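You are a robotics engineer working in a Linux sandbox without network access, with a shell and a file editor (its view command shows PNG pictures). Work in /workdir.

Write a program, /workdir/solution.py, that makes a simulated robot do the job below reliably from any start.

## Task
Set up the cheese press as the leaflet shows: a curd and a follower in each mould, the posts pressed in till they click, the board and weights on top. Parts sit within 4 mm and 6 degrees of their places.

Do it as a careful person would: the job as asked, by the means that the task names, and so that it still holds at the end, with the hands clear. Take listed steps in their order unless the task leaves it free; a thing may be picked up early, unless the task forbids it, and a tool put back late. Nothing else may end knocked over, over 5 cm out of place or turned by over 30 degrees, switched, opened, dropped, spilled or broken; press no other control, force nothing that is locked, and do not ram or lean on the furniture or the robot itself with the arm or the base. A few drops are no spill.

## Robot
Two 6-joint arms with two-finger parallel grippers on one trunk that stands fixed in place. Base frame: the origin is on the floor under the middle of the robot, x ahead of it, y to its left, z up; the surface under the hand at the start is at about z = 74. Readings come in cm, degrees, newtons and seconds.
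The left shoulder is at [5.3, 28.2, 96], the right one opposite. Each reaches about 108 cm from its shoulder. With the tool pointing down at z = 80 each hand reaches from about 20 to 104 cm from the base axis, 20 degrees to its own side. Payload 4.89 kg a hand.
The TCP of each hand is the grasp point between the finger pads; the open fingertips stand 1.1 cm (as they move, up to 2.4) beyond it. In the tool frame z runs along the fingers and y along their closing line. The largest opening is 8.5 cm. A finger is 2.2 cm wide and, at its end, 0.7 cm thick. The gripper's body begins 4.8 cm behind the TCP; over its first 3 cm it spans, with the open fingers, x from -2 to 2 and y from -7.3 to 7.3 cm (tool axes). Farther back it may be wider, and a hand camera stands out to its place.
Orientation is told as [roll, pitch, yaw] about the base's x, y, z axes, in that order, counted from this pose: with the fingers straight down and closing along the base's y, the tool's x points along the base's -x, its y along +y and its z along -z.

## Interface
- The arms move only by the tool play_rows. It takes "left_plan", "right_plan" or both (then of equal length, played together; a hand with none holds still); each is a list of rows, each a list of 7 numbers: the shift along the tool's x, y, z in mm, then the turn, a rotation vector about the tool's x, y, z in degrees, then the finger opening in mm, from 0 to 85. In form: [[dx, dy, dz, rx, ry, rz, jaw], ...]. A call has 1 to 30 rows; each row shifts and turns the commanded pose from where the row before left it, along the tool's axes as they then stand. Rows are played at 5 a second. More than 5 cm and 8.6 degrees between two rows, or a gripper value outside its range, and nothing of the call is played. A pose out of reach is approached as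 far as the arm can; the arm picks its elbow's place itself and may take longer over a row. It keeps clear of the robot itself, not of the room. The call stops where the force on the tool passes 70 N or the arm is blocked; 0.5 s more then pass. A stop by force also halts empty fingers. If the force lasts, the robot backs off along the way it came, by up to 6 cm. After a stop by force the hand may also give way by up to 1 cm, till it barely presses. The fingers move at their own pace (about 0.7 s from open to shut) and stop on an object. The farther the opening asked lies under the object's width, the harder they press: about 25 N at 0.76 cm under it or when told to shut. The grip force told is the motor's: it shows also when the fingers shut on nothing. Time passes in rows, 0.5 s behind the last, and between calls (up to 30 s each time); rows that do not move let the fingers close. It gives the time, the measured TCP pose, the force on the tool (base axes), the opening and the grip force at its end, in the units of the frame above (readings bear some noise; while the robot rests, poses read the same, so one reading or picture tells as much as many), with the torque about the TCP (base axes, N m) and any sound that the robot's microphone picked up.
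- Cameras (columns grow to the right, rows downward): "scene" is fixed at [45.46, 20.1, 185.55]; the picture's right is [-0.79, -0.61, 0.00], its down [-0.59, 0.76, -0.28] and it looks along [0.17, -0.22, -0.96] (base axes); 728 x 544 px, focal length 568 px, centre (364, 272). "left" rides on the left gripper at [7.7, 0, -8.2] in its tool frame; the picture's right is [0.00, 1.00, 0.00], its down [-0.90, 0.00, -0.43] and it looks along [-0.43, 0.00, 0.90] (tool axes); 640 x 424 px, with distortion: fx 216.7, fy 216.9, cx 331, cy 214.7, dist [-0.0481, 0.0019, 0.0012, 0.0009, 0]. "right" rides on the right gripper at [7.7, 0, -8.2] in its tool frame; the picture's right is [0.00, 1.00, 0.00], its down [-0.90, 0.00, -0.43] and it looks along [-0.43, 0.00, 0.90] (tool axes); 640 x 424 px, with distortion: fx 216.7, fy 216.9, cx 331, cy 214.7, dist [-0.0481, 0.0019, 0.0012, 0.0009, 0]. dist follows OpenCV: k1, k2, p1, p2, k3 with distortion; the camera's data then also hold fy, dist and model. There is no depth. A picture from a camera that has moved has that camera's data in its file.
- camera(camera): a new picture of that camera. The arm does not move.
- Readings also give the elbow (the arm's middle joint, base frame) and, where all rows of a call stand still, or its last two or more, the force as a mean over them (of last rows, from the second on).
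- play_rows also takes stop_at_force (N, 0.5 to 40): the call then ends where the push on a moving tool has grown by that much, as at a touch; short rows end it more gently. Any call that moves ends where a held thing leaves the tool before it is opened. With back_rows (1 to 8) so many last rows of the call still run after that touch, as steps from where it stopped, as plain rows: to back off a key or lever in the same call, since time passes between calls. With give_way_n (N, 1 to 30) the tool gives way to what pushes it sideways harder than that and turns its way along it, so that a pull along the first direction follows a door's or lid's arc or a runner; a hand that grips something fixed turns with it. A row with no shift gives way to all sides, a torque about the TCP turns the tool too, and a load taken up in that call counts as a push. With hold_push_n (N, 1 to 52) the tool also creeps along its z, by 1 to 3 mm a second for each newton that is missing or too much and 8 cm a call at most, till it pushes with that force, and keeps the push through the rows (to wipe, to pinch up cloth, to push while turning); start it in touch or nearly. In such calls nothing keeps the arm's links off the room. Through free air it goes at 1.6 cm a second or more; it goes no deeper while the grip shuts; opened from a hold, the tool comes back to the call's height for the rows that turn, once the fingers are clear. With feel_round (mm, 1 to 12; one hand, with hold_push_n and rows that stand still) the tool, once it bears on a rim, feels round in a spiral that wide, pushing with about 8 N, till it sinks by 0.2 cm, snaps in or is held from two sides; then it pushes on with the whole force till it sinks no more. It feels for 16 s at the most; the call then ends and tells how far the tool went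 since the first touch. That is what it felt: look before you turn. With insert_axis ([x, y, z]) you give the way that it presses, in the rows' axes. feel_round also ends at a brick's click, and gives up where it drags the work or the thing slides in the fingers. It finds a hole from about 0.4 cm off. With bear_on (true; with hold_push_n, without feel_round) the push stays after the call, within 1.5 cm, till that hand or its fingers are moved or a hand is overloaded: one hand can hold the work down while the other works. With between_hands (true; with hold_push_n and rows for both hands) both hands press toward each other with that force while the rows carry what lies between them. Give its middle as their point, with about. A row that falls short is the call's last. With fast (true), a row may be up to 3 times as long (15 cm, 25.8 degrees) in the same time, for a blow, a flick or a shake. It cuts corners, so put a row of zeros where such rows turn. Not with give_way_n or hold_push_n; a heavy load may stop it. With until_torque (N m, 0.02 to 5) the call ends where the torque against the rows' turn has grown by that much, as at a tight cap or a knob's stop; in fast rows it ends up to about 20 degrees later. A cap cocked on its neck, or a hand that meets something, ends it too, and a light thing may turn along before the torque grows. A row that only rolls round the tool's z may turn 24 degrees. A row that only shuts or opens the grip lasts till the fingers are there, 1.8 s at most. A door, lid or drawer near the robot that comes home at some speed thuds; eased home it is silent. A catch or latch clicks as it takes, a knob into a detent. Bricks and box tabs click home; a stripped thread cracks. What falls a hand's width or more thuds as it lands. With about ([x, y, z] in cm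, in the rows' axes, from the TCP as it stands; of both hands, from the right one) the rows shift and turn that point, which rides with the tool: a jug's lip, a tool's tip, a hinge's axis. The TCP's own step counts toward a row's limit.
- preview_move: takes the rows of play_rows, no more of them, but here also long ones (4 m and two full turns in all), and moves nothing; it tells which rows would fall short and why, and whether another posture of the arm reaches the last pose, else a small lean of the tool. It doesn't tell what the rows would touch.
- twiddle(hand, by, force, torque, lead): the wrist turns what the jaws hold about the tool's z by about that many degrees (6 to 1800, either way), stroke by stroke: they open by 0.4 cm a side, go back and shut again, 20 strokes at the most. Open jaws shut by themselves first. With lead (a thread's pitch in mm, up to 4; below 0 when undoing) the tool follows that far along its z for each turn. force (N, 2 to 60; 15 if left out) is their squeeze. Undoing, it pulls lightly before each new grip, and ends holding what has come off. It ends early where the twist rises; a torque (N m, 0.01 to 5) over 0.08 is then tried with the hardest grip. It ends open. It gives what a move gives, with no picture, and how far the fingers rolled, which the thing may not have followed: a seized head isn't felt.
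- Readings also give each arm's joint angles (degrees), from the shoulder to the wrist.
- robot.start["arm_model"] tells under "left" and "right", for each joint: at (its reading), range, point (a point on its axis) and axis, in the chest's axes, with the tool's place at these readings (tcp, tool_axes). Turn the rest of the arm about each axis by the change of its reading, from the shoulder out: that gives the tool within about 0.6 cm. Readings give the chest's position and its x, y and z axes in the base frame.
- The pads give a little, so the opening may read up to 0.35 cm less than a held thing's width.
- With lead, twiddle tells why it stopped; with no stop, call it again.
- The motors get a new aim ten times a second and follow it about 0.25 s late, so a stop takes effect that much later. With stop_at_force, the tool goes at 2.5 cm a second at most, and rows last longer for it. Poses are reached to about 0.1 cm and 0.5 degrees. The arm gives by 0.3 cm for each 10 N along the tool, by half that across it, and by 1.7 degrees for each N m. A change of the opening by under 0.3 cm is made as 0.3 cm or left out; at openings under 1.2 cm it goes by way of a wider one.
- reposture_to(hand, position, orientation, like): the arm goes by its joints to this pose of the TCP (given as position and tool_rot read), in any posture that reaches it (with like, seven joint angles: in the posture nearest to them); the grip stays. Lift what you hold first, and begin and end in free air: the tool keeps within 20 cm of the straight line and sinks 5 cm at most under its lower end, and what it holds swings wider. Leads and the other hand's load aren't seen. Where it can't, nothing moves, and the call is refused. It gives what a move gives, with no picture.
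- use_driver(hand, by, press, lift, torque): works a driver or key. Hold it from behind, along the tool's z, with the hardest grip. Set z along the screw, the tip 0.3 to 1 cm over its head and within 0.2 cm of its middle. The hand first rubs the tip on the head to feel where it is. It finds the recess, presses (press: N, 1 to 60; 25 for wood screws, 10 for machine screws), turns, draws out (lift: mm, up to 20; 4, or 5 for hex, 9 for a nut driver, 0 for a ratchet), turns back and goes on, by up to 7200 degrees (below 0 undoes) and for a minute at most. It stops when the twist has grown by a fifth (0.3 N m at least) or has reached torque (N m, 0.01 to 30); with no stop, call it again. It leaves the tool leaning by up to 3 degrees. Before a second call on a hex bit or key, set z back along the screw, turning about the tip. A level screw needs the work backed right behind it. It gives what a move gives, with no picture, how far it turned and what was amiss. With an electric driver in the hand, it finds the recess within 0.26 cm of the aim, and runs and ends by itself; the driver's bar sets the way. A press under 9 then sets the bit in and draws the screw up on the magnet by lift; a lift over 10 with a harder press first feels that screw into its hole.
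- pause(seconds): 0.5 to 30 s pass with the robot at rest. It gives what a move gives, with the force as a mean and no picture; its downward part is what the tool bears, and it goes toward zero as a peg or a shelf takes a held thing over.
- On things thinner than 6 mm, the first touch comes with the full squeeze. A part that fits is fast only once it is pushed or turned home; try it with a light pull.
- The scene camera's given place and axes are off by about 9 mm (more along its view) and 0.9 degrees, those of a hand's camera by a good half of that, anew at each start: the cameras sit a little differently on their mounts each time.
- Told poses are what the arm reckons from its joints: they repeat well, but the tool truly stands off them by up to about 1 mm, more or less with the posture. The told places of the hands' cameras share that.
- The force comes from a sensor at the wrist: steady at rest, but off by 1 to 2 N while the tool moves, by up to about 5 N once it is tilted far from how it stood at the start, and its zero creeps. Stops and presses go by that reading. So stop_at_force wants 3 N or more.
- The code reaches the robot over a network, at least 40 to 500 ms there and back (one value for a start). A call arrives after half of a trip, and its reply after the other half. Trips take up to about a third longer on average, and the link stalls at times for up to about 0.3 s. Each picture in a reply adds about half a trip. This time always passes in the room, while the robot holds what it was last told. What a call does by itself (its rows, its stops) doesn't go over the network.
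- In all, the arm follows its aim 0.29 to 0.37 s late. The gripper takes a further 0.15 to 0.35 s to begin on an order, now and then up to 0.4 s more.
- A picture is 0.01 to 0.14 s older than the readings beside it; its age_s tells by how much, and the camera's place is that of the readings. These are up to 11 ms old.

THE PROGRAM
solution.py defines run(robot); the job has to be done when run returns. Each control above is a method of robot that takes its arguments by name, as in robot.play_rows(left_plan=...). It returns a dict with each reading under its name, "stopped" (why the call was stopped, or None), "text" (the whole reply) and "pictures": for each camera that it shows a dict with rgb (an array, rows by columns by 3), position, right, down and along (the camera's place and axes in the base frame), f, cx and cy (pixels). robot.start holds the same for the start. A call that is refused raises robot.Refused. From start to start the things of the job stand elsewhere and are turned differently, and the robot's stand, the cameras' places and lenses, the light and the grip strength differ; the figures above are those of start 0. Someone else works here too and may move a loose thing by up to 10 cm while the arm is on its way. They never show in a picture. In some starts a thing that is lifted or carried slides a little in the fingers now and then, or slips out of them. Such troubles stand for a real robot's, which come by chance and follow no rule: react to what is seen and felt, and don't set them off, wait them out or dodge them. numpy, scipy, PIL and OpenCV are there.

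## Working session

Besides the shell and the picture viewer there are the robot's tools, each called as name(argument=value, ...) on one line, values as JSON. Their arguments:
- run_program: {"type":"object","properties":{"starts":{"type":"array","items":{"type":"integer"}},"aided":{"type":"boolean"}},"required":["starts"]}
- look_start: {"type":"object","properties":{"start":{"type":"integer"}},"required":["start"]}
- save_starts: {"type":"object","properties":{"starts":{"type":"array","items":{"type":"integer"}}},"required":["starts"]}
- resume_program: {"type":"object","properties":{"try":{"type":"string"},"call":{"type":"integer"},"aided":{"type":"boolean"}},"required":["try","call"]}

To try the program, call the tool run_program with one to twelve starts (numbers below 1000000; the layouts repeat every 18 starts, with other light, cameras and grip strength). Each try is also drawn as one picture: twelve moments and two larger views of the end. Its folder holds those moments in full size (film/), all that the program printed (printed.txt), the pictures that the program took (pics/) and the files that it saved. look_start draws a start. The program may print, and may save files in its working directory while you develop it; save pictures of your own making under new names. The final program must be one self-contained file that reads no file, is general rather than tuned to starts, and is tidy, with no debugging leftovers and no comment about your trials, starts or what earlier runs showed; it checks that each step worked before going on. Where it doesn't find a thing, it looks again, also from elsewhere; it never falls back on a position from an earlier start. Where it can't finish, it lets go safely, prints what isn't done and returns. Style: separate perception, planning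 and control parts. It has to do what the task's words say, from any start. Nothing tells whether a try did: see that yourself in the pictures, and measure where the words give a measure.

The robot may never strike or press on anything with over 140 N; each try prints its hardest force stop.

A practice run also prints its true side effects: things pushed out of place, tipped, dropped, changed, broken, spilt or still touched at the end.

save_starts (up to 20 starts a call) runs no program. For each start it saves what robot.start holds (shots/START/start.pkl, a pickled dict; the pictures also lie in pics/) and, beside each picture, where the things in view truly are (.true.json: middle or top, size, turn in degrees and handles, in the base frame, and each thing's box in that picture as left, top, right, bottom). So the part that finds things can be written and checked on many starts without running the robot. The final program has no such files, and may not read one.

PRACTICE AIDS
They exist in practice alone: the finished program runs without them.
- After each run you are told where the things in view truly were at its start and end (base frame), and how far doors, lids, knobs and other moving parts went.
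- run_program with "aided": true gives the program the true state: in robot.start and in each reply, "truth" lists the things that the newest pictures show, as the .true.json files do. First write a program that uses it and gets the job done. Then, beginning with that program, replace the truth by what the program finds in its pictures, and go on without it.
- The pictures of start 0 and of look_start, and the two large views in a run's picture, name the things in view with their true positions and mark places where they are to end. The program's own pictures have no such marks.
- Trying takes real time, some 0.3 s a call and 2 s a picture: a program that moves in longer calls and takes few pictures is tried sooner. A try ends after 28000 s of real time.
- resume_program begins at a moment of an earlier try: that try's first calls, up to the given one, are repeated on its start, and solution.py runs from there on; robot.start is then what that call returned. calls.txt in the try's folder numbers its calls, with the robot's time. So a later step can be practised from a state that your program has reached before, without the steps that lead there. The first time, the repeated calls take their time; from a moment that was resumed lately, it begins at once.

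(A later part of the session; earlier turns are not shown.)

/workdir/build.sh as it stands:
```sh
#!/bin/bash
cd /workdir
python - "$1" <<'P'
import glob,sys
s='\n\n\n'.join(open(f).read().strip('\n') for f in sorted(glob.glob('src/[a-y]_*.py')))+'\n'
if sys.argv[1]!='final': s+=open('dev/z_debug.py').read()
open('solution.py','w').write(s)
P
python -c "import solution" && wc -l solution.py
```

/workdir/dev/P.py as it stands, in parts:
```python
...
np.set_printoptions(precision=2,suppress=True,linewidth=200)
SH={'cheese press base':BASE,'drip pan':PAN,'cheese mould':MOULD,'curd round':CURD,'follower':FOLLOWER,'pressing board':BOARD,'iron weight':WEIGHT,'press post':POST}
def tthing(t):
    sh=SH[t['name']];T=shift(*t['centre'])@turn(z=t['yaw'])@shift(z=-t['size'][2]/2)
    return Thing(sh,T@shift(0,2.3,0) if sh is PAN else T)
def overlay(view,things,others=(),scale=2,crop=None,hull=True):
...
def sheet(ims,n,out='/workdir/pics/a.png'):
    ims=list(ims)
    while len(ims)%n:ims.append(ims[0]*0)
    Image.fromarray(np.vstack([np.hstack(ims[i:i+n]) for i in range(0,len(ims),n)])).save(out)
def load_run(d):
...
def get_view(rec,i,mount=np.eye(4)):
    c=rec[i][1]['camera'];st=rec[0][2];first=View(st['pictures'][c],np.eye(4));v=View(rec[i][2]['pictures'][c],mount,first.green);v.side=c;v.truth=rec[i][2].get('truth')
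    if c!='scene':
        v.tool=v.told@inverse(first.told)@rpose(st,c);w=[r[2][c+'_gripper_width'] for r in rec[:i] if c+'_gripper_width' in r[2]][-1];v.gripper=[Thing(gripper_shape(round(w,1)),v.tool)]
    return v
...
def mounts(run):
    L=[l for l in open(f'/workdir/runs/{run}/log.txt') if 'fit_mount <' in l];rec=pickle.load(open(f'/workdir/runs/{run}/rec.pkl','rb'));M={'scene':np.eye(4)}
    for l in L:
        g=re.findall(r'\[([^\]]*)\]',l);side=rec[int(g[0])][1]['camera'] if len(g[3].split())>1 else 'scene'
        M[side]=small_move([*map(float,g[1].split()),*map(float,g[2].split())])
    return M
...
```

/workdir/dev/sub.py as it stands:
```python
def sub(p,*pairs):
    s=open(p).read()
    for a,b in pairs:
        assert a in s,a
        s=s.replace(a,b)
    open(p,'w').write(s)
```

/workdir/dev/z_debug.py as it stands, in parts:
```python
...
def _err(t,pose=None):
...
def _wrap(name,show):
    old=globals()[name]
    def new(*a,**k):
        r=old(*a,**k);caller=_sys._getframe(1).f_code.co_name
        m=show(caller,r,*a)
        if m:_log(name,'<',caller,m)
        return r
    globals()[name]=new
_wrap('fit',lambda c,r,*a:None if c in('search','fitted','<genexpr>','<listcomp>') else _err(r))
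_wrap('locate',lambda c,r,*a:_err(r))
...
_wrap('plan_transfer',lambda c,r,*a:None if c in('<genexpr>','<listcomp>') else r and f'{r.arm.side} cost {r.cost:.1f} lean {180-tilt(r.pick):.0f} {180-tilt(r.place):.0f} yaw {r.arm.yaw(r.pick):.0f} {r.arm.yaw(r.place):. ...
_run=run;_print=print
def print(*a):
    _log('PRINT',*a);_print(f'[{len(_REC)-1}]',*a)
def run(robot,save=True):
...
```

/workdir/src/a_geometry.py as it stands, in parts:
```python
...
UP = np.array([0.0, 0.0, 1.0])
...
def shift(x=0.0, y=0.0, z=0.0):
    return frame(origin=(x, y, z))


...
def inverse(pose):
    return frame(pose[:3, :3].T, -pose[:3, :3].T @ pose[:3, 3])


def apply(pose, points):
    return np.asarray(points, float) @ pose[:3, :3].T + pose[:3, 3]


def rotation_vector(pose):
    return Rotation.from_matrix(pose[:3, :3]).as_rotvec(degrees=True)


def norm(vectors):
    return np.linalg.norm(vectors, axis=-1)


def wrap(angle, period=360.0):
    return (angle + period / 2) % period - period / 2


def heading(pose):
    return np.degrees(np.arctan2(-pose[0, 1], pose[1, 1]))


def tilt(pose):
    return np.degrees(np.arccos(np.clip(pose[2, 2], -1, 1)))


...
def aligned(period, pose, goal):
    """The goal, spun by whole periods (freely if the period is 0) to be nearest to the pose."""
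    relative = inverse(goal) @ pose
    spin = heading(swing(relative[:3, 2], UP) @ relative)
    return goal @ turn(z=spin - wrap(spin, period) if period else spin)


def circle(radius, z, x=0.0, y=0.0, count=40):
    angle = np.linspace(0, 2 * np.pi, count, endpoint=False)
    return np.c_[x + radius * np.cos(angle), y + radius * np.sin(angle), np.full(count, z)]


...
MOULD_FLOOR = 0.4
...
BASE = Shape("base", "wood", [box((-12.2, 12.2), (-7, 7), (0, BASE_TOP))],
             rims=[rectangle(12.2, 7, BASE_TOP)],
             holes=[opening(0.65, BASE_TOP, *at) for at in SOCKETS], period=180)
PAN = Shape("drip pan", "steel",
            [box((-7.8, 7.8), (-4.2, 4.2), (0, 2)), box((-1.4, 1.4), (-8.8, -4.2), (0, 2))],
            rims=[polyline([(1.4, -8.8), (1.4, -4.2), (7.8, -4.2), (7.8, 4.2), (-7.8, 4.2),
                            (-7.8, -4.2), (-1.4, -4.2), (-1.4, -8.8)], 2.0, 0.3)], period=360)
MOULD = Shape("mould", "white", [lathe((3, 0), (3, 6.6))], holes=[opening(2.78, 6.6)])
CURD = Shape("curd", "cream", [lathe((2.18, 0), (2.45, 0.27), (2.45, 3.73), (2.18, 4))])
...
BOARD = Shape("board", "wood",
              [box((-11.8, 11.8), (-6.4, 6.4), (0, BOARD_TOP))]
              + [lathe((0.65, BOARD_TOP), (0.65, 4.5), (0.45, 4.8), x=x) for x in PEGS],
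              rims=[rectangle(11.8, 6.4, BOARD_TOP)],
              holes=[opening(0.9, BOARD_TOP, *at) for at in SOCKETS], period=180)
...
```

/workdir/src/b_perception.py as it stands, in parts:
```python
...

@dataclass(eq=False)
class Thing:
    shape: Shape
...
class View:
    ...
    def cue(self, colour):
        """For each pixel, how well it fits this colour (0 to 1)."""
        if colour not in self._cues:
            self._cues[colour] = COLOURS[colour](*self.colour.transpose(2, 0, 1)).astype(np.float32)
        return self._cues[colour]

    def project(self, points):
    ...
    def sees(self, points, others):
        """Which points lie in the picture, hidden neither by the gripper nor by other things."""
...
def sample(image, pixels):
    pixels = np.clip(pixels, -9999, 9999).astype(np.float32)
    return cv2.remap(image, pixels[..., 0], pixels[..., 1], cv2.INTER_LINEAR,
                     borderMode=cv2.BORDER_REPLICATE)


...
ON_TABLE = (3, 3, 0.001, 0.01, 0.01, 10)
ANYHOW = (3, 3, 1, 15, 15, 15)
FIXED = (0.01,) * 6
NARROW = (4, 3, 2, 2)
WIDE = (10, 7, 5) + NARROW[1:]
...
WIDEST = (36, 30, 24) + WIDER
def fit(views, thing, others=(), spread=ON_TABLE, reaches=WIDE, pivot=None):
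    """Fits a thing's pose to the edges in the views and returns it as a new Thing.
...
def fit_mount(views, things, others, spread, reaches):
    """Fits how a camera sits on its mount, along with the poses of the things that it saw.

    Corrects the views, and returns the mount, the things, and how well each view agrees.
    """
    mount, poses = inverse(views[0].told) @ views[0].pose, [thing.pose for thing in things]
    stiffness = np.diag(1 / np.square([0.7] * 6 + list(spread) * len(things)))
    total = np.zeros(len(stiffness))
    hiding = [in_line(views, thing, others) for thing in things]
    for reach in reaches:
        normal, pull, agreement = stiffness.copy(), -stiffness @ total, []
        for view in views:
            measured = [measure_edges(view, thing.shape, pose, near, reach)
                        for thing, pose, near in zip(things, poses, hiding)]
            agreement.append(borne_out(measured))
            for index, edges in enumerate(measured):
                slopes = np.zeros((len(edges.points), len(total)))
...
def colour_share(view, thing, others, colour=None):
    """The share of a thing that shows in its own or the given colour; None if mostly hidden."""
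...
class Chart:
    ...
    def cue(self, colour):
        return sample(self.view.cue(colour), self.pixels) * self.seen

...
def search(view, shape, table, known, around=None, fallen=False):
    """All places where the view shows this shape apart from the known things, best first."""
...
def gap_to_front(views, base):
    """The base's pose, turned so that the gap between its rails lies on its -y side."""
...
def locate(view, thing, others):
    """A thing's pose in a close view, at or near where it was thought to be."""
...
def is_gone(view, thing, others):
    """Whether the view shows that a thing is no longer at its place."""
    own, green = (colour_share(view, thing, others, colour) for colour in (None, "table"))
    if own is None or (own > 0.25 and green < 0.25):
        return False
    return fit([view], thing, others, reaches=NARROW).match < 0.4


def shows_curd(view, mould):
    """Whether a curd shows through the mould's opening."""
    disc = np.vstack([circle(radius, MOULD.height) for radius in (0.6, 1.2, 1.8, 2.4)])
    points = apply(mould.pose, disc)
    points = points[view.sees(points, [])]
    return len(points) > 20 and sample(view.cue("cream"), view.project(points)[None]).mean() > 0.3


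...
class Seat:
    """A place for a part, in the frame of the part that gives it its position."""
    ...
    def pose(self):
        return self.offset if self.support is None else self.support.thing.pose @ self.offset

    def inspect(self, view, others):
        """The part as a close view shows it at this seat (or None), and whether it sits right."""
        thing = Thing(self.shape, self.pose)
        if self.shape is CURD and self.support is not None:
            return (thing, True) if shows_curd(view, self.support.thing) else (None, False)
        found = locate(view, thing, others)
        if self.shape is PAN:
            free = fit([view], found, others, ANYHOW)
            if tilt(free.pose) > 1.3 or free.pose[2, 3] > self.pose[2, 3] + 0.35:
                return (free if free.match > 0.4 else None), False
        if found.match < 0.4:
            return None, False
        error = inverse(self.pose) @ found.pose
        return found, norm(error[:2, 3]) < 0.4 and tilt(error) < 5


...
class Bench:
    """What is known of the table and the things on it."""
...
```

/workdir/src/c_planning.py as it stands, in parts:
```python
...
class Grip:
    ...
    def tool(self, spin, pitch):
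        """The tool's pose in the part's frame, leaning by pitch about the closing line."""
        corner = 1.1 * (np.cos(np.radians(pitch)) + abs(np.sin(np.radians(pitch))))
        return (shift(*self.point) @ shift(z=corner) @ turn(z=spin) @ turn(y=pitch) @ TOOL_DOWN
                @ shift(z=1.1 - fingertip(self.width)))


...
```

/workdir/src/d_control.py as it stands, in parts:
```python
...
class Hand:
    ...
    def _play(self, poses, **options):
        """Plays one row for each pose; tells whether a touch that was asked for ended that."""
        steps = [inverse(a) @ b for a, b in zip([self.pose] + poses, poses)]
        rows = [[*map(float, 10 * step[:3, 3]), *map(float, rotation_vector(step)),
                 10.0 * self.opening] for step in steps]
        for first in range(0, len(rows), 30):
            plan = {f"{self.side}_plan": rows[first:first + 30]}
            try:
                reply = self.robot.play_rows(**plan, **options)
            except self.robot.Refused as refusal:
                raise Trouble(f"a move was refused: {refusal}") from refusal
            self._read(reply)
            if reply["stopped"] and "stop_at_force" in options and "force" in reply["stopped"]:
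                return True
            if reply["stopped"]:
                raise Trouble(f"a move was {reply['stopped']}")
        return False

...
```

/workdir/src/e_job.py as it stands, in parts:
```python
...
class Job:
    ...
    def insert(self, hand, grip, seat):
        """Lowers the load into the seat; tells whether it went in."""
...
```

```bash
cd /workdir && python - <<'E'
import sys;sys.path.insert(0,'dev')
from sub import sub
sub('src/b_perception.py',('''    total = np.zeros(len(stiffness))
''','''    total = np.r_[mount[:3, 3], rotation_vector(mount), np.zeros(6 * len(things))]
'''))
E
cat > dev/t11.py <<'E'
exec(open('dev/P.py').read())
ims=[]
for run in sys.argv[1:]:
    rec=load_run(run);cams=[i for i,r in enumerate(rec) if r[0]=='camera']
    b=Bench(get_view(rec,cams[0]));base=b.base.thing;views=[get_view(rec,i) for i in cams[1:6]]
    found=search(views[0],BASE,b.table,[],around=base.middle);nearest=min(found,key=lambda t:norm(t.middle-base.middle))
    change=aligned(180,base.pose,nearest.pose)@inverse(base.pose)
    things=[Thing(t.shape,change@t.pose) for t in b.things];marks=[t for s in(BASE,BOARD) for t in things if t.shape is s];others=[t for t in things if t not in marks]
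    mount,marks,ag=fit_mount(views,marks,others,ON_TABLE,WIDEST)
    T=[tthing(t) for t in get_view(rec,cams[0]).truth if t['name'] in SH];TB=[x for x in T if x.shape is BASE][0]
    print(run,np.array(ag),[(m.middle-[x for x in T if x.shape is m.shape][0].middle)[:2] for m in marks],'gap',round(wrap(heading(gap_to_front(views,marks[0]))-heading(TB.pose))))
    for R in (WIDE,WIDE+NARROW,NARROW*2):
        v=get_view(rec,cams[0]);v.pose=change@v.pose
        m,_,ag=fit_mount([v],marks,others,FIXED,R);b2=Bench(v)
        err=[min(norm(t.middle-x.middle) for x in T if x.shape is t.shape) for t in b2.things if t.shape in SH.values()]
        print('   ',np.array(ag),m[:3,3],rotation_vector(m),'err %.2f %.2f'%(np.median(err),max(err)),[t.shape.name for t in b2.things if t.shape in SH.values()][np.argmax(err)])
    ims.append(overlay(v,marks,others,scale=2,crop=[*v.project((marks[0].middle+marks[1].middle)/2),160]))
sheet(ims[:6],3)
E
python dev/t11.py 004_start0 005_start{1,2,3,5,8,4,6}
```

```text
004_start0 [1. 1. 1. 1. 1.] [array([-0.06,  0.04]), array([-0.07,  0.05])] gap 0
    [0.99] [-0.37  0.36  0.3 ] [-0.02 -0.45 -1.03] err 0.12 0.84 curd
    [0.99] [-0.37  0.36  0.3 ] [-0.02 -0.45 -1.03] err 0.12 0.84 curd
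    [0.99] [-0.37  0.36  0.3 ] [-0.02 -0.45 -1.03] err 0.12 0.84 curd
005_start1 [1.   1.   0.98 1.   1.  ] [array([-0.01, -0.11]), array([-0.1, -0.1])] gap 1
    [1.] [ 0.13 -0.24  1.58] [0.2  0.76 0.51] err 0.17 0.82 curd
    [1.] [ 0.13 -0.24  1.58] [0.2  0.76 0.51] err 0.17 0.82 curd
    [1.] [ 0.13 -0.24  1.58] [0.2  0.76 0.51] err 0.17 0.82 curd
005_start2 [1.   1.   1.   0.99 1.  ] [array([-0.01, -0.11]), array([-0.14, -0.15])] gap 0
    [1.] [0.02 0.35 1.17] [-0.95  0.47 -1.  ] err 0.17 0.26 weight
    [1.] [0.02 0.35 1.18] [-0.95  0.47 -1.  ] err 0.17 0.26 weight
    [1.] [0.03 0.35 1.18] [-0.95  0.47 -1.  ] err 0.17 0.49 follower
005_start3 [1. 1. 1. 1. 1.] [array([-0.04, -0.06]), array([-0.04, -0.03])] gap 0
    [1.] [ 0.43 -0.43 -0.79] [ 0.53 -0.49 -0.05] err 0.11 0.49 curd
    [1.] [ 0.43 -0.43 -0.8 ] [ 0.53 -0.49 -0.05] err 0.11 0.49 curd
    [1.] [ 0.39 -0.49 -0.77] [ 0.51 -0.48 -0.01] err 0.10 0.48 curd
005_start5 [1.   1.   0.99 1.   1.  ] [array([ 0.01, -0.06]), array([ 0.1, -0. ])] gap -1
    [1.] [-0.11  0.09  0.99] [-0.51  0.62 -0.34] err 0.14 0.53 curd
    [1.] [-0.1   0.09  1.  ] [-0.52  0.62 -0.34] err 0.14 0.53 curd
    [1.] [-0.14  0.1   0.96] [-0.51  0.64 -0.33] err 0.14 0.53 curd
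005_start8 [1.   1.   0.99 1.   1.  ] [array([-0.01,  0.04]), array([-0.19,  0.07])] gap 0
    [1.] [ 0.93 -0.1   0.69] [-1.06 -0.39 -0.52] err 0.17 0.81 curd
    [1.] [ 0.92 -0.11  0.7 ] [-1.06 -0.38 -0.52] err 0.17 0.81 curd
    [1.] [ 0.92 -0.1   0.7 ] [-1.06 -0.38 -0.53] err 0.17 0.81 curd
005_start4 [1. 1. 1. 1. 1.] [array([-0.01,  0.02]), array([-0.05, -0.02])] gap 0
    [1.] [-0.36 -0.19  0.89] [ 0.61 -0.5  -0.16] err 0.07 0.10 post
    [1.] [-0.36 -0.18  0.89] [ 0.61 -0.5  -0.16] err 0.07 0.10 post
    [1.] [-0.36 -0.18  0.89] [ 0.61 -0.5  -0.16] err 0.07 0.10 post
005_start6 [1. 1. 1. 1. 1.] [array([ 0.06, -0.12]), array([ 0.1 , -0.12])] gap 0
    [1.] [-0.37  0.01 -0.14] [ 0.02 -0.5   0.83] err 0.14 0.21 post
    [1.] [-0.37  0.01 -0.14] [ 0.02 -0.5   0.83] err 0.14 0.21 post
    [1.] [-0.37  0.01 -0.14] [ 0.02 -0.5   0.83] err 0.14 0.21 post
```

```bash
cd /workdir && cat > dev/t12.py <<'E'
exec(open('dev/P.py').read())
ims=[]
for run in sys.argv[1:]:
    rec=load_run(run);M=mounts(run);L=open(f'runs/{run}/log.txt').read().split('\n')
    idx=lambda pat:[int(l[1:l.index(']')]) for l in L if pat in l]
    def V(i):
        v=get_view(rec,i,M[rec[i][1]['camera']]);T=[tthing(t) for t in v.truth if t['name'] in SH];return v,T
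    for i in idx('fit < put drip'):
        v,T=V(i);base=fit([v],[t for t in T if t.shape is BASE][0],T);s=Seat(PAN,shift(z=3),.6,Seat(BASE,np.eye(4),thing=base))
        f,ok=s.inspect(v,[base]);free=fit([v],locate(v,Thing(PAN,s.pose),[base]),[base],ANYHOW)
        print(run,i,'pan ok',ok,'free m%.2f tilt %.1f z %.2f'%(free.match,tilt(free.pose),free.pose[2,3]),[(t['tilt'],t['centre'][2]) for t in v.truth if t['name']=='drip pan'])
    out=[]
    for tag,I in(('in',idx('fit < put curd')),('empty',idx('fit < put mould'))):
        for i in I:
            v,T=V(i);m=min([t for t in T if t.shape is MOULD],key=lambda t:norm(t.middle-v.tool[:3,3]))
            p=apply(m.pose,np.vstack([circle(r,MOULD.height) for r in(.6,1.2,1.8,2.4)]));p=p[v.sees(p,[])];c=sample(v.colour,v.project(p)[None])[0]
            out.append(f"{tag} {len(p)} {sample(v.cue('cream'),v.project(p)[None]).mean():.2f} b {np.percentile(c[:,1],[15,50,85])}")
            ims.append(overlay(v,[],scale=2,crop=[*v.project(m.middle+3*UP),70],hull=False))
    print('  ',out)
    n=0
    for i in idx('locate < observe'):
        v,T=V(i)
        for t in T:
            if t.pose[2,3]<75.6 and t.shape is not BASE:
                g=Thing(t.shape,shift(*np.random.randn(2)*.2,-.8*(t.shape is CURD and t.pose[2,3]>74.5))@t.pose);o=[x for x in T if x is not t];n+=1
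                if is_gone(v,g,o):print('   FALSE',i,t.shape.name,colour_share(v,g,o),colour_share(v,g,o,'table'),v.project(g.middle))
    print('   checked',n)
sheet(ims[:18],6)
E
python dev/t12.py 004_start0 005_start{3,4,5,6,7,8}
```

```text
004_start0 56 pan ok True free m0.99 tilt 0.8 z 76.92 [(0, 78.0)]
   ['in 160 0.81 b [-0.04 -0.01  0.07]', 'in 160 0.85 b [-0.04 -0.02  0.07]', 'empty 160 0.35 b [0.07 0.09 0.1 ]', 'empty 160 0.29 b [0.06 0.08 0.09]']
   checked 359
005_start3 44 pan ok True free m0.99 tilt 0.7 z 76.96 [(0, 78.0)]
   ['empty 160 0.36 b [0.05 0.06 0.08]', 'empty 160 0.36 b [0.05 0.06 0.08]']
   checked 108
005_start4 44 pan ok False free m0.97 tilt 3.2 z 77.07 [(2, 78.3)]
   ['empty 160 0.52 b [0.04 0.05 0.08]', 'empty 160 0.55 b [0.04 0.05 0.08]']
   checked 120
005_start5 44 pan ok False free m0.98 tilt 5.4 z 77.18 [(4, 78.5)]
   ['empty 160 0.48 b [0.07 0.08 0.09]', 'empty 160 0.40 b [0.06 0.08 0.08]']
   checked 108
005_start6 44 pan ok False free m0.98 tilt 2.9 z 77.35 [(3, 78.3)]
   ['empty 160 0.82 b [-0.01  0.    0.05]', 'empty 160 0.80 b [-0.02  0.    0.07]']
   checked 108
005_start7 47 pan ok True free m0.97 tilt 0.3 z 76.96 [(0, 78.0)]
   ['empty 160 0.42 b [0.05 0.06 0.08]', 'empty 160 0.40 b [0.04 0.05 0.08]']
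   checked 162
005_start8 40 pan ok True free m0.99 tilt 0.5 z 77.03 [(0, 78.0)]
   ['empty 160 0.43 b [0.05 0.06 0.07]', 'empty 160 0.35 b [0.04 0.06 0.08]']
   checked 121
```

View /workdir/pics/a.png

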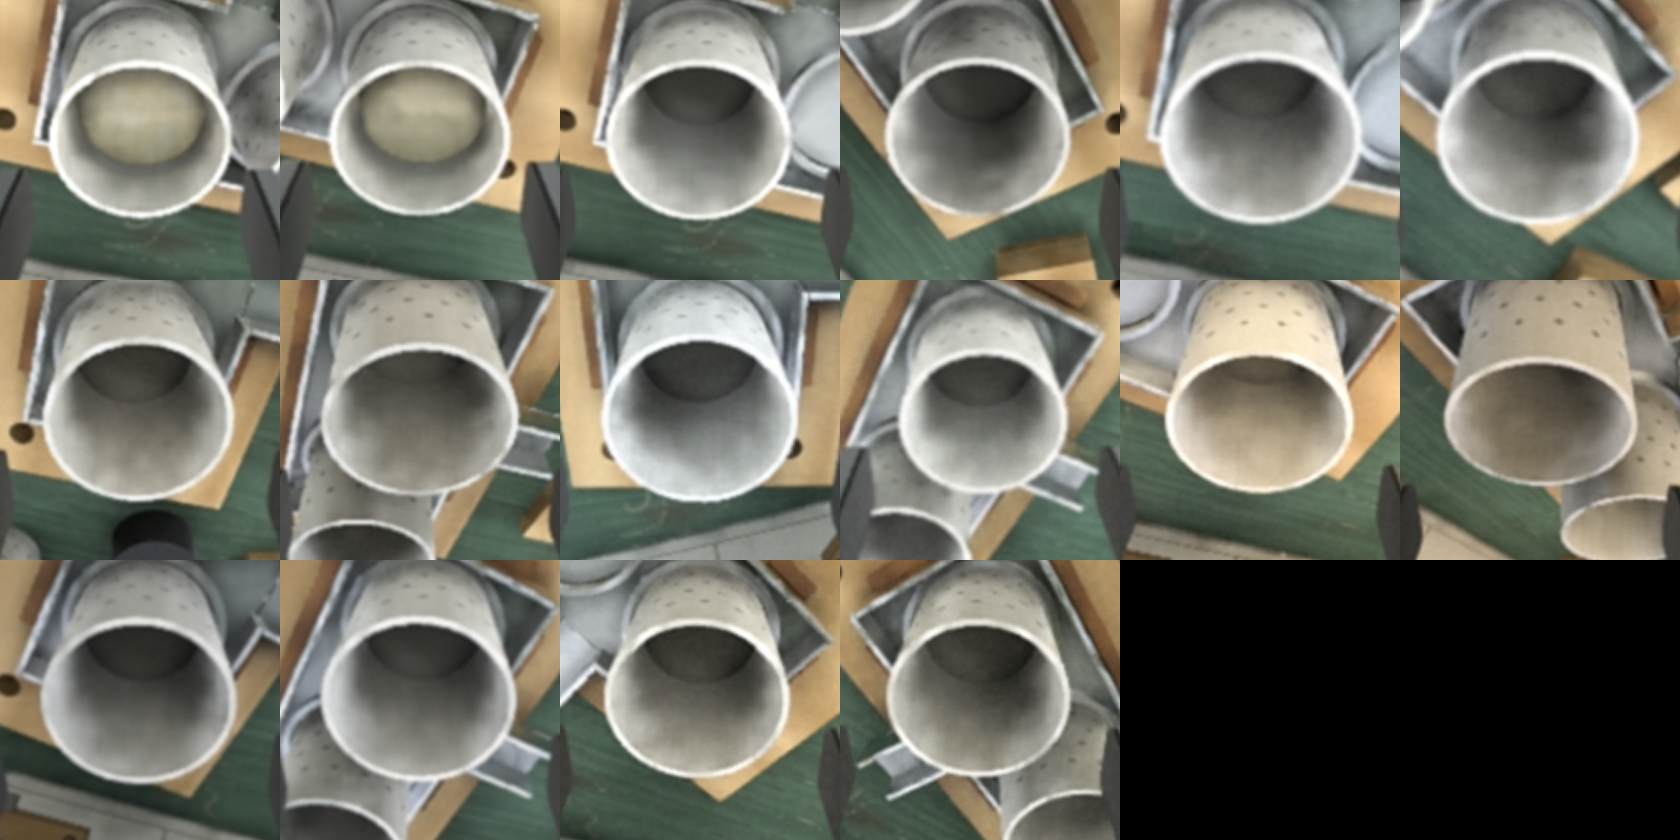

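```bash
cd /workdir && python - <<'E'
import sys;sys.path.insert(0,'dev')
from sub import sub
s=open('src/b_perception.py').read()
a=s.index('def shows_curd');b=s.index('@dataclass(eq=False)\nclass Seat')
s=s[:a]+'''def looks_empty(view, mould):
    """Whether a mould is dark and colourless inside, where the top of a curd should show."""
    eye = apply(inverse(mould.pose), view.pose[:3, 3])
    top = np.vstack([circle(radius, MOULD_FLOOR + CURD.height) for radius in (0.6, 1.2, 1.8)])
    mouth = top + (eye - top) * (MOULD.height - top[0, 2]) / (eye[2] - top[0, 2])
    top = top[norm(mouth[:, :2]) < 2.5]
    if len(top) < 15:
        return False
    inside, rim = (np.median(sample(view.colour, view.project(apply(mould.pose, points))[None]), 1)
                   for points in (top, circle(2.89, MOULD.height)))
    _, yellower, darker = (rim - inside)[0]
    return yellower < 0.07 and darker > 0.45


'''+s[b:]
open('src/b_perception.py','w').write(s)
sub('src/b_perception.py',("return (thing, True) if shows_curd(view, self.support.thing) else (None, False)","return (None, False) if looks_empty(view, self.support.thing) else (thing, True)"),
("tilt(free.pose) > 1.3","tilt(free.pose) > 1.8"))
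E
cat > dev/t13.py <<'E'
exec(open('dev/P.py').read())
import inspect
src=open('src/b_perception.py').read();src=src[src.index('def looks_empty'):src.index('@dataclass(eq=False)\nclass Seat')]
exec(re.sub(r'return yellower.*','return np.array([yellower,darker,len(top)])',src))
for run in sys.argv[1:]:
    rec=load_run(run);M=mounts(run);out={'in':[],'empty':[]}
    for i,r in enumerate(rec):
        if r[0]=='camera' and r[1]['camera']!='scene' and rec[i-2][0]=='play_rows' and list(rec[i-2][1].values())[0][-1][6] in(58,69) and len(list(rec[i-2][1].values())[0])==2:
            v=get_view(rec,i,M[r[1]['camera']]);T=[tthing(t) for t in v.truth if t['name'] in SH]
            m=min([t for t in T if t.shape is MOULD],key=lambda t:norm(t.middle-v.tool[:3,3]));m=fit([v],m,T,reaches=NARROW)
            out['in' if list(rec[i-2][1].values())[0][-1][6]==58 else 'empty'].append(str(looks_empty(v,m)))
    print(run,out)
E
python dev/t13.py 004_start0 005_start{3,4,5,6,7,8}
```

```text
004_start0 {'in': ['[  0.14   0.34 110.  ]', 'False', '[  0.13   0.37 110.  ]', 'False'], 'empty': ['[  0.03   1.1  110.  ]', '[  0.04   1.24 110.  ]', '[  0.04   1.3  110.  ]', 'False']}
005_start3 {'in': [], 'empty': ['[  0.03   1.07 110.  ]', '[  0.04   1.11 111.  ]']}
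005_start4 {'in': [], 'empty': ['[  0.07   1.07 110.  ]', '[  0.07   1.01 101.  ]', 'False']}
005_start5 {'in': [], 'empty': ['[  0.03   1.2  111.  ]', '[  0.04   1.07 110.  ]']}
005_start6 {'in': [], 'empty': ['[ 0.11  0.81 97.  ]', '[ 0.11  0.9  78.  ]', 'False']}
005_start7 {'in': [], 'empty': ['[  0.04   1.28 110.  ]', '[  0.05   1.14 109.  ]']}
005_start8 {'in': [], 'empty': ['[  0.06   1.17 110.  ]', '[  0.06   1.17 110.  ]']}
```

```bash
cd /workdir && python - <<'E'
import sys;sys.path.insert(0,'dev')
from sub import sub
sub('src/b_perception.py',("yellower < 0.07 and darker > 0.45","yellower < 0.09 and darker > 0.8"))
sub('dev/z_debug.py',("None if c in('search','fitted','<genexpr>','<listcomp>') else _err(r))","None if c in('search','fitted','<genexpr>','<listcomp>','locate') else _err(r))"),
("_run=run;_print=print","_wrap('looks_empty',lambda c,r,*a:str(r))\n_run=run;_print=print"),
("_print(f'[{len(_REC)-1}]',*a)","_print(f'[{len(_REC)-1}]',*[str(x)[:130] if str(x).startswith('Trouble') else x for x in a])"))
E
./build.sh
```

```text
1748 solution.py
```

run_program(starts=[1,6,7,14], aided=true)

```text
start 1: the program ran to its end; ended at 600 s after 302 calls; force stops 0; side effects: none; picture: runs/007_start1/film.png
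truly, at the start (base frame, cm): cheese press base middle [73.4, -2.4, 75.8], turned 84.0 degrees; drip pan middle [93.8, -23.3, 75.0], turned -174.0 degrees; cheese mould middle [53.8, -3.0, 77.3], turned -128.0 degrees; curd round middle [53.3, -11.8, 76.8], turned 84.0 degrees; follower middle [56.1, -33.6, 76.9], turned -43.0 degrees; cheese mould middle [70.1, -25.7, 77.3], turned -69.0 degrees; curd round middle [59.1, -46.3, 76.0], turned 154.0 degrees; follower middle [77.4, -37.0, 76.9], turned -143.0 degrees; pressing board middle [71.2, 34.1, 76.4], turned -94.0 degrees; iron weight middle [55.8, 47.5, 75.3], turned 37.0 degrees; iron weight middle [53.1, 30.2, 75.3], turned 40.0 degrees; iron weight middle [58.1, 11.4, 75.3], turned -79.0 degrees; press post middle [83.6, 44.0, 83.1], turned -88.0 degrees; press post middle [83.8, 39.0, 83.1], turned -88.0 degrees; press post middle [83.9, 34.0, 83.1], turned -88.0 degrees; press post middle [84.1, 29.0, 83.1], turned -88.0 degrees
truly, at the end (base frame, cm): cheese press base middle [73.5, -2.4, 75.8], turned 84.0 degrees; drip pan middle [75.8, -2.7, 78.0], turned 84.0 degrees; cheese mould middle [73.8, 1.4, 80.7], turned -122.0 degrees; follower middle [73.9, 1.5, 84.7], turned -18.0 degrees; cheese mould middle [73.2, -6.2, 80.7], turned -12.0 degrees; follower middle [73.3, -6.2, 84.7], turned -135.0 degrees; pressing board middle [71.2, 34.1, 76.4], turned -94.0 degrees; iron weight middle [55.8, 47.5, 75.3], turned 37.0 degrees; iron weight middle [53.1, 30.2, 75.3], turned 40.0 degrees; iron weight middle [58.1, 11.4, 75.3], turned -79.0 degrees; press post middle [77.0, -12.6, 83.6], turned -72.0 degrees; press post middle [69.9, 7.8, 83.6], turned -96.0 degrees; press post middle [91.0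, 28.8, 74.8], turned 13.0 degrees; press post middle [78.9, 6.9, 83.6], turned -49.0 degrees
[261] Trouble: the post does not go into its place.
[290] Trouble: no post can be brought to its place.
[292] Trouble: no post can be brought to its place.
[294] Trouble: no post can be brought to its place.
[296] Trouble: no post can be brought to its place.
[298] Trouble: no post can be brought to its place.
[300] Trouble: no post can be brought to its place.
[302] Trouble: no post can be brought to its place.
[302] Stopped: a step failed too often.
[302] Not done: post, board, weight, weight, weight.
calls 303 pics 85 cpu 84 snaps 3

start 6: the program ran to its end; ended at 804 s after 420 calls; force stops 0; side effects: none; picture: runs/007_start6/film.png
truly, at the start (base frame, cm): cheese press base middle [81.2, 3.9, 75.8], turned -96.0 degrees; drip pan middle [98.6, -21.2, 75.0], turned -82.0 degrees; cheese mould middle [95.4, -5.2, 77.3], turned 92.0 degrees; curd round middle [68.0, -28.2, 76.0], turned 165.0 degrees; follower middle [81.2, -39.4, 76.9], turned 165.0 degrees; cheese mould middle [85.6, -24.7, 77.3], turned 65.0 degrees; curd round middle [71.8, -36.7, 76.0], turned 84.0 degrees; follower middle [90.9, -36.7, 76.9], turned -175.0 degrees; pressing board middle [79.6, 41.4, 76.4], turned -90.0 degrees; iron weight middle [65.2, 28.2, 75.3], turned -4.0 degrees; iron weight middle [64.9, 0.2, 75.3], turned -21.0 degrees; iron weight middle [66.0, 18.9, 75.3], turned 151.0 degrees; press post middle [93.2, 42.9, 83.1], turned -86.0 degrees; press post middle [93.5, 37.9, 83.1], turned -86.0 degrees; press post middle [93.9, 32.9, 83.1], turned -86.0 degrees; press post middle [94.2, 28.0, 83.1], turned -86.0 degrees
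truly, at the end (base frame, cm): cheese press base middle [81.1, 3.9, 75.8], turned -96.0 degrees; drip pan middle [78.9, 4.1, 78.0], turned -96.0 degrees; cheese mould middle [80.7, 0.1, 80.7], turned 129.0 degrees; follower middle [80.7, 0.1, 84.7], turned 169.0 degrees; cheese mould middle [81.6, 7.7, 80.7], turned 103.0 degrees; follower middle [81.5, 7.7, 84.7], turned -165.0 degrees; pressing board middle [79.6, 41.4, 76.4], turned -90.0 degrees; iron weight middle [65.2, 28.2, 75.3], turned -4.0 degrees; iron weight middle [64.9, 0.2, 75.3], turned -21.0 degrees; iron weight middle [66.0, 18.9, 75.3], turned 151.0 degrees; press post middle [86.7, 13.1, 83.6], turned -68.0 degrees; press post middle [84.6, -6.4, 83.6], turned -81.0 degrees; press post middle [77.7, 14.1, 83.6], turned -66.0 degrees; press post middle [100.1, 28.4, 81.3], turned -87.0 degrees
[61] Trouble: a move was stopped in row 11 (right hand): the held thing left the tool; the commanded pose is now the measured one.
[304] Trouble: the post does not go into its place.
[317] Trouble: the post is not where it was seen.
[338] Trouble: the post is not where it was seen.
[358] Trouble: the post is not where it was seen.
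[378] Trouble: the post is not where it was seen.
[398] Trouble: the post is not where it was seen.
[418] Trouble: the post is not where it was seen.
[418] Stopped: a step failed too often.
[420] Not done: post, board, weight, weight, weight.
calls 421 pics 121 cpu 50 snaps 3

start 7: the program ran to its end; ended at 724 s after 363 calls; force stops 0; side effects: none; picture: runs/007_start7/film.png
truly, at the start (base frame, cm): cheese press base middle [64.4, -0.1, 75.8], turned 174.0 degrees; drip pan middle [72.5, -27.8, 75.0], turned -76.0 degrees; cheese mould middle [56.5, -20.0, 77.3], turned -22.0 degrees; curd round middle [44.2, -27.4, 76.8], turned 95.0 degrees; follower middle [50.6, -44.6, 76.9], turned -108.0 degrees; cheese mould middle [67.1, -43.6, 77.3], turned -18.0 degrees; curd round middle [44.4, -9.4, 76.0], turned -142.0 degrees; follower middle [58.8, -30.1, 76.9], turned -172.0 degrees; pressing board middle [63.5, 22.0, 76.4], turned -87.0 degrees; iron weight middle [44.4, 45.9, 75.3], turned -99.0 degrees; iron weight middle [44.0, 36.4, 75.3], turned 94.0 degrees; iron weight middle [46.7, 21.2, 75.3], turned 132.0 degrees; press post middle [76.0, 30.0, 83.1], turned -91.0 degrees; press post middle [76.0, 25.0, 83.1], turned -91.0 degrees; press post middle [75.9, 20.0, 83.1], turned -91.0 degrees; press post middle [75.8, 15.0, 83.1], turned -91.0 degrees
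truly, at the end (base frame, cm): cheese press base middle [64.5, -0.1, 75.8], turned 174.0 degrees; drip pan middle [64.8, 2.2, 78.0], turned 173.0 degrees; cheese mould middle [68.2, -0.4, 80.7], turned -10.0 degrees; follower middle [60.7, 0.3, 84.7], turned -102.0 degrees; cheese mould middle [60.7, 0.3, 80.7], turned -8.0 degrees; follower middle [68.3, -0.5, 84.7], turned -171.0 degrees; pressing board middle [64.4, -0.2, 90.0], turned -7.0 degrees; iron weight middle [58.4, 0.5, 90.3], turned -102.0 degrees; iron weight middle [70.5, -0.9, 90.3], turned 106.0 degrees; iron weight middle [64.4, -0.2, 90.3], turned 123.0 degrees; press post middle [54.2, -3.5, 83.6], turned -95.0 degrees; press post middle [55.2, 5.5, 83.6], turned -67.0 degrees; press post middle [73.7, -5.6, 83.6], turned -51.0 degrees; press post middle [74.7, 3.3, 83.6], turned -35.0 degrees
[318] Trouble: a move was stopped in row 14 (left hand): the held thing left the tool; the commanded pose is now the measured one.
[363] The cheese press is set up.
calls 364 pics 94 cpu 39 snaps 4

start 14: the program ran to its end; ended at 493 s after 261 calls; force stops 0; side effects: none; picture: runs/007_start14/film.png
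truly, at the start (base frame, cm): cheese press base middle [90.9, -11.4, 75.8], turned -83.0 degrees; drip pan middle [103.2, -49.1, 75.0], turned 80.0 degrees; cheese mould middle [76.7, -8.0, 77.3], turned 107.0 degrees; curd round middle [79.4, -44.0, 76.0], turned -103.0 degrees; follower middle [91.5, -31.1, 76.9], turned 56.0 degrees; cheese mould middle [67.2, -50.2, 77.3], turned -103.0 degrees; curd round middle [68.6, -30.1, 76.8], turned 96.0 degrees; follower middle [89.8, -56.2, 76.9], turned 86.0 degrees; pressing board middle [78.2, 17.2, 76.4], turned -95.0 degrees; iron weight middle [65.4, 6.9, 75.3], turned 71.0 degrees; iron weight middle [64.0, -2.0, 75.3], turned -23.0 degrees; iron weight middle [66.6, -13.7, 75.3], turned -35.0 degrees; press post middle [90.5, 26.1, 83.1], turned -86.0 degrees; press post middle [90.9, 21.1, 83.1], turned -86.0 degrees; press post middle [91.2, 16.1, 83.1], turned -86.0 degrees; press post middle [91.6, 11.1, 83.1], turned -86.0 degrees
truly, at the end (base frame, cm): cheese press base middle [90.8, -11.5, 75.8], turned -83.0 degrees; drip pan middle [88.5, -11.8, 78.0], turned -83.0 degrees; cheese mould middle [91.2, -15.3, 80.7], turned 100.0 degrees; follower middle [91.5, -31.1, 76.9], turned 56.0 degrees; cheese mould middle [90.4, -7.8, 80.7], turned -40.0 degrees; curd round middle [91.1, -15.2, 79.8], turned 113.0 degrees; follower middle [89.8, -56.2, 76.9], turned 86.0 degrees; pressing board middle [78.2, 17.2, 76.4], turned -95.0 degrees; iron weight middle [65.4, 6.9, 75.3], turned 71.0 degrees; iron weight middle [64.0, -2.0, 75.3], turned -23.0 degrees; iron weight middle [66.6, -13.7, 75.3], turned -35.0 degrees; press post middle [90.5, 26.1, 83.1], turned -86.0 degrees; press post middle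 [90.9, 21.1, 83.1], turned -86.0 degrees; press post middle [91.2, 16.1, 83.1], turned -86.0 degrees; press post middle [91.6, 11.1, 83.1], turned -86.0 degrees
[144] Trouble: a move was stopped in row 2 (right hand): the held thing left the tool; the commanded pose is now the measured one.
[165] Trouble: no curd is to be seen.
[184] Trouble: no curd is to be seen.
[203] Trouble: no curd is to be seen.
[222] Trouble: no curd is to be seen.
[241] Trouble: no curd is to be seen.
[260] Trouble: no curd is to be seen.
[260] Stopped: a step failed too often.
[261] Not done: curd, follower, follower, post, post, post, post, board, weight, weight, weight.
calls 262 pics 100 cpu 61 snaps 0
```

```bash
cd /workdir && ./lg 007_start1 222 262 "is_gone\|refit"; 
```

```text
[222] l pick/travel 17 t 416.8 [83.94,33.94,96.06] [-0.1,-0.1,-72.9] F [-0.4,0.5,-0.1] w 3.36 0.0 
[223] locate < observe post m0.93 at [83.97 33.89 83.15] h91.9 t0.0 ERR [0.07 -0.11 0.05] tilt 0
[223] plan_transfer < pick left cost 0.5 lean 0 0 yaw -58 -20 grip 1.6
[224] l pick/travel 5 t 419.0 [83.92,33.96,96.07] [0.0,-0.1,-58.3] F [-1.1,0.3,0.3] w 3.36 0.1 
[225] l fill/pick/feel_down 12 t 422.1 [83.91,33.97,90.27] [0.0,-0.1,-58.4] F [0.2,0.1,0.2] w 3.36 0.0 
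[226] locate < observe post m0.88 at [83.96 33.84 83.15] h91.0 t0.0 ERR [0.06 -0.16 0.05] tilt 0
[227] l adjust/move_to 2 t 423.4 [83.91,33.96,90.29] [0.0,-0.1,-58.4] F [0.0,-0.1,0.3] w 3.36 0.0 
[228] l pick/grasp/open_to 2 t 424.9 [83.97,33.89,90.29] [-0.1,-0.1,-58.4] F [-0.9,-0.3,-0.4] w 1.59 26.2 
[229] l rise/move_to 7 t 427.0 [83.96,33.89,92.3] [0.0,-0.1,-58.4] F [0.0,0.7,-0.7] w 1.59 25.9 
[230] l put/travel 17 t 431.3 [69.91,7.74,96.7] [0.1,0.1,-20.2] F [-0.1,0.8,0.1] w 1.59 25.6 
[231] locate_held < aim post m0.76 at [69.89 7.69 89.57] h129.2 t0.3 ERR [0.09 -0.11 -0.03] tilt 0 shift [0.04 0. 0.] rot [0.13 0.06 -0.]
[232] l adjust/move_to 2 t 432.7 [69.91,7.73,96.69] [0.1,0.1,-20.1] F [0.1,0.9,0.3] w 1.59 25.8 
[233] l insert/line_up/feel_down 9 t 435.1 [69.91,7.75,92.72] [0.1,0.1,-20.1] F [-0.5,-0.2,0.3] w 1.59 25.7 
[234] locate_held < aim post m0.86 at [70.01 7.71 84.66] h129.2 t1.3 ERR [0.11 -0.09 -0.94] tilt 0 shift [-0.28 -0.01 0.93] rot [-0.01 -1.54 0.]
[235] l adjust/move_to 4 t 437.3 [70.01,7.71,93.54] [0.0,1.0,-20.1] F [-0.8,0.5,-0.5] w 1.59 26.0 
[236] locate_held < aim post m0.89 at [69.92 7.72 85.51] h129.2 t0.3 ERR [0.12 -0.08 -0.89] tilt 1 shift [0.01 -0.01 0.] rot [0.04 0.04 0.]
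[237] l adjust/move_to 2 t 438.6 [69.9,7.75,93.65] [0.0,1.0,-20.1] F [-0.7,0.6,-0.6] w 1.59 26.0 
[238] l insert/sink_to/feel_down 8 t 440.8 [69.94,7.76,92.19] [0.0,1.0,-20.1] F [0.0,0.6,1.0] w 1.59 26.7 STOP forcehe commanded pose now li
[239] l insert/sink_to/feel_down 3 t 442.0 [69.95,7.75,92.19] [0.0,1.0,-20.1] F [0.1,0.5,0.8] w 1.59 25.4 STOP forcehe commanded pose now li
[240] l put/insert/rub 20 t 446.7 [70.02,7.74,92.16] [-0.1,1.1,-20.1] F [0.5,0.5,2.8] w 1.56 25.5 
[241] l insert/sink_to/feel_down 3 t 447.8 [69.93,7.75,92.15] [-0.1,1.1,-20.1] F [0.7,-0.1,0.3] w 1.56 26.1 STOP forcehe commanded pose now li
[242] l put/insert/rub 20 t 452.5 [70.04,7.72,92.15] [0.0,0.8,-20.1] F [0.8,-0.3,5.6] w 1.56 26.3 
[243] l insert/sink_to/feel_down 3 t 453.7 [70.0,7.74,92.15] [-0.1,1.2,-20.1] F [-0.2,0.4,0.8] w 1.56 25.3 STOP forcehe commanded pose now li
[244] l put/insert/rub 20 t 458.4 [69.99,7.75,92.12] [-0.2,0.8,-20.1] F [1.7,0.3,5.6] w 1.56 25.9 
[245] l insert/sink_to/feel_down 3 t 459.7 [70.03,7.72,92.11] [-0.1,1.1,-20.1] F [0.6,0.1,0.1] w 1.56 25.8 STOP forcehe commanded pose now li
[246] l rise/move_to 4 t 461.2 [69.91,7.78,93.57] [-0.1,1.2,-20.1] F [-0.1,-0.1,-0.8] w 1.56 25.9 
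[247] locate_held < aim post m0.81 at [69.79 7.77 85.53] h129.3 t0.3 ERR [0.09 -0.13 -0.97] tilt 2 shift [0.08 -0.04 0.] rot [0.15 0.32 0.]
[248] l adjust/move_to 2 t 462.6 [70.1,7.73,93.59] [-0.1,1.2,-20.1] F [-0.3,0.1,-0.6] w 1.56 25.8 
[249] l insert/sink_to/feel_down 8 t 464.8 [70.11,7.74,92.09] [-0.1,1.1,-20.1] F [-0.3,1.1,0.1] w 1.56 26.2 STOP forcehe commanded pose now li
[250] l insert/sink_to/feel_down 3 t 466.0 [70.13,7.73,92.08] [-0.1,1.1,-20.1] F [0.1,0.6,0.4] w 1.56 25.6 STOP forcehe commanded pose now li
[251] l put/insert/rub 20 t 470.7 [70.16,7.73,92.08] [-0.2,0.9,-20.1] F [1.0,-0.3,3.8] w 1.56 25.4 
[252] l insert/sink_to/feel_down 3 t 471.9 [70.17,7.68,92.1] [0.0,1.1,-20.1] F [0.0,0.5,0.7] w 1.56 25.5 STOP forcehe commanded pose now li
[253] l put/insert/rub 20 t 476.6 [70.2,7.72,92.08] [-0.1,0.8,-20.1] F [0.7,-0.4,3.8] w 1.56 26.1 
[254] l insert/sink_to/feel_down 3 t 477.8 [70.15,7.73,92.09] [-0.1,1.1,-20.1] F [0.0,-0.5,0.2] w 1.56 25.7 STOP forcehe commanded pose now li
[255] l put/insert/rub 20 t 482.6 [70.21,7.68,92.06] [-0.2,0.8,-20.1] F [1.2,0.1,5.8] w 1.56 25.6 
[256] l insert/sink_to/feel_down 3 t 483.8 [70.18,7.67,92.06] [-0.1,1.2,-20.1] F [0.3,0.0,0.8] w 1.56 25.5 STOP forcehe commanded pose now li
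[257] l rise/move_to 4 t 485.3 [70.15,7.67,93.52] [-0.1,1.2,-20.1] F [0.6,0.2,-0.1] w 1.56 25.4 
[258] l put_back/travel 17 t 489.5 [83.99,33.92,97.6] [0.2,0.1,-58.4] F [-0.5,-0.1,-0.5] w 1.56 26.1 
[259] l put_back/sink_to/feel_down 26 t 494.8 [84.02,33.9,91.64] [0.2,0.1,-58.4] F [-0.9,0.3,1.4] w 1.56 26.3 STOP forcehe commanded pose now l
[260] l put_back/sink_to/feel_down 6 t 496.0 [84.03,33.89,91.64] [0.2,0.1,-58.4] F [-0.5,0.1,1.0] w 1.56 25.6 STOP forcehe commanded pose now li
[261] l fill/put_back/open_to 2 t 497.7 [84.04,33.9,91.64] [-0.3,0.1,-58.4] F [-0.4,-0.3,-0.3] w 3.36 0.1 
[261] PRINT Trouble: the post does not go into its place.
[262] l rise/move_to 6 t 499.6 [84.03,33.86,96.64] [-0.3,0.1,-58.4] F [-0.4,0.7,-0.5] w 3.36 0.0 
```

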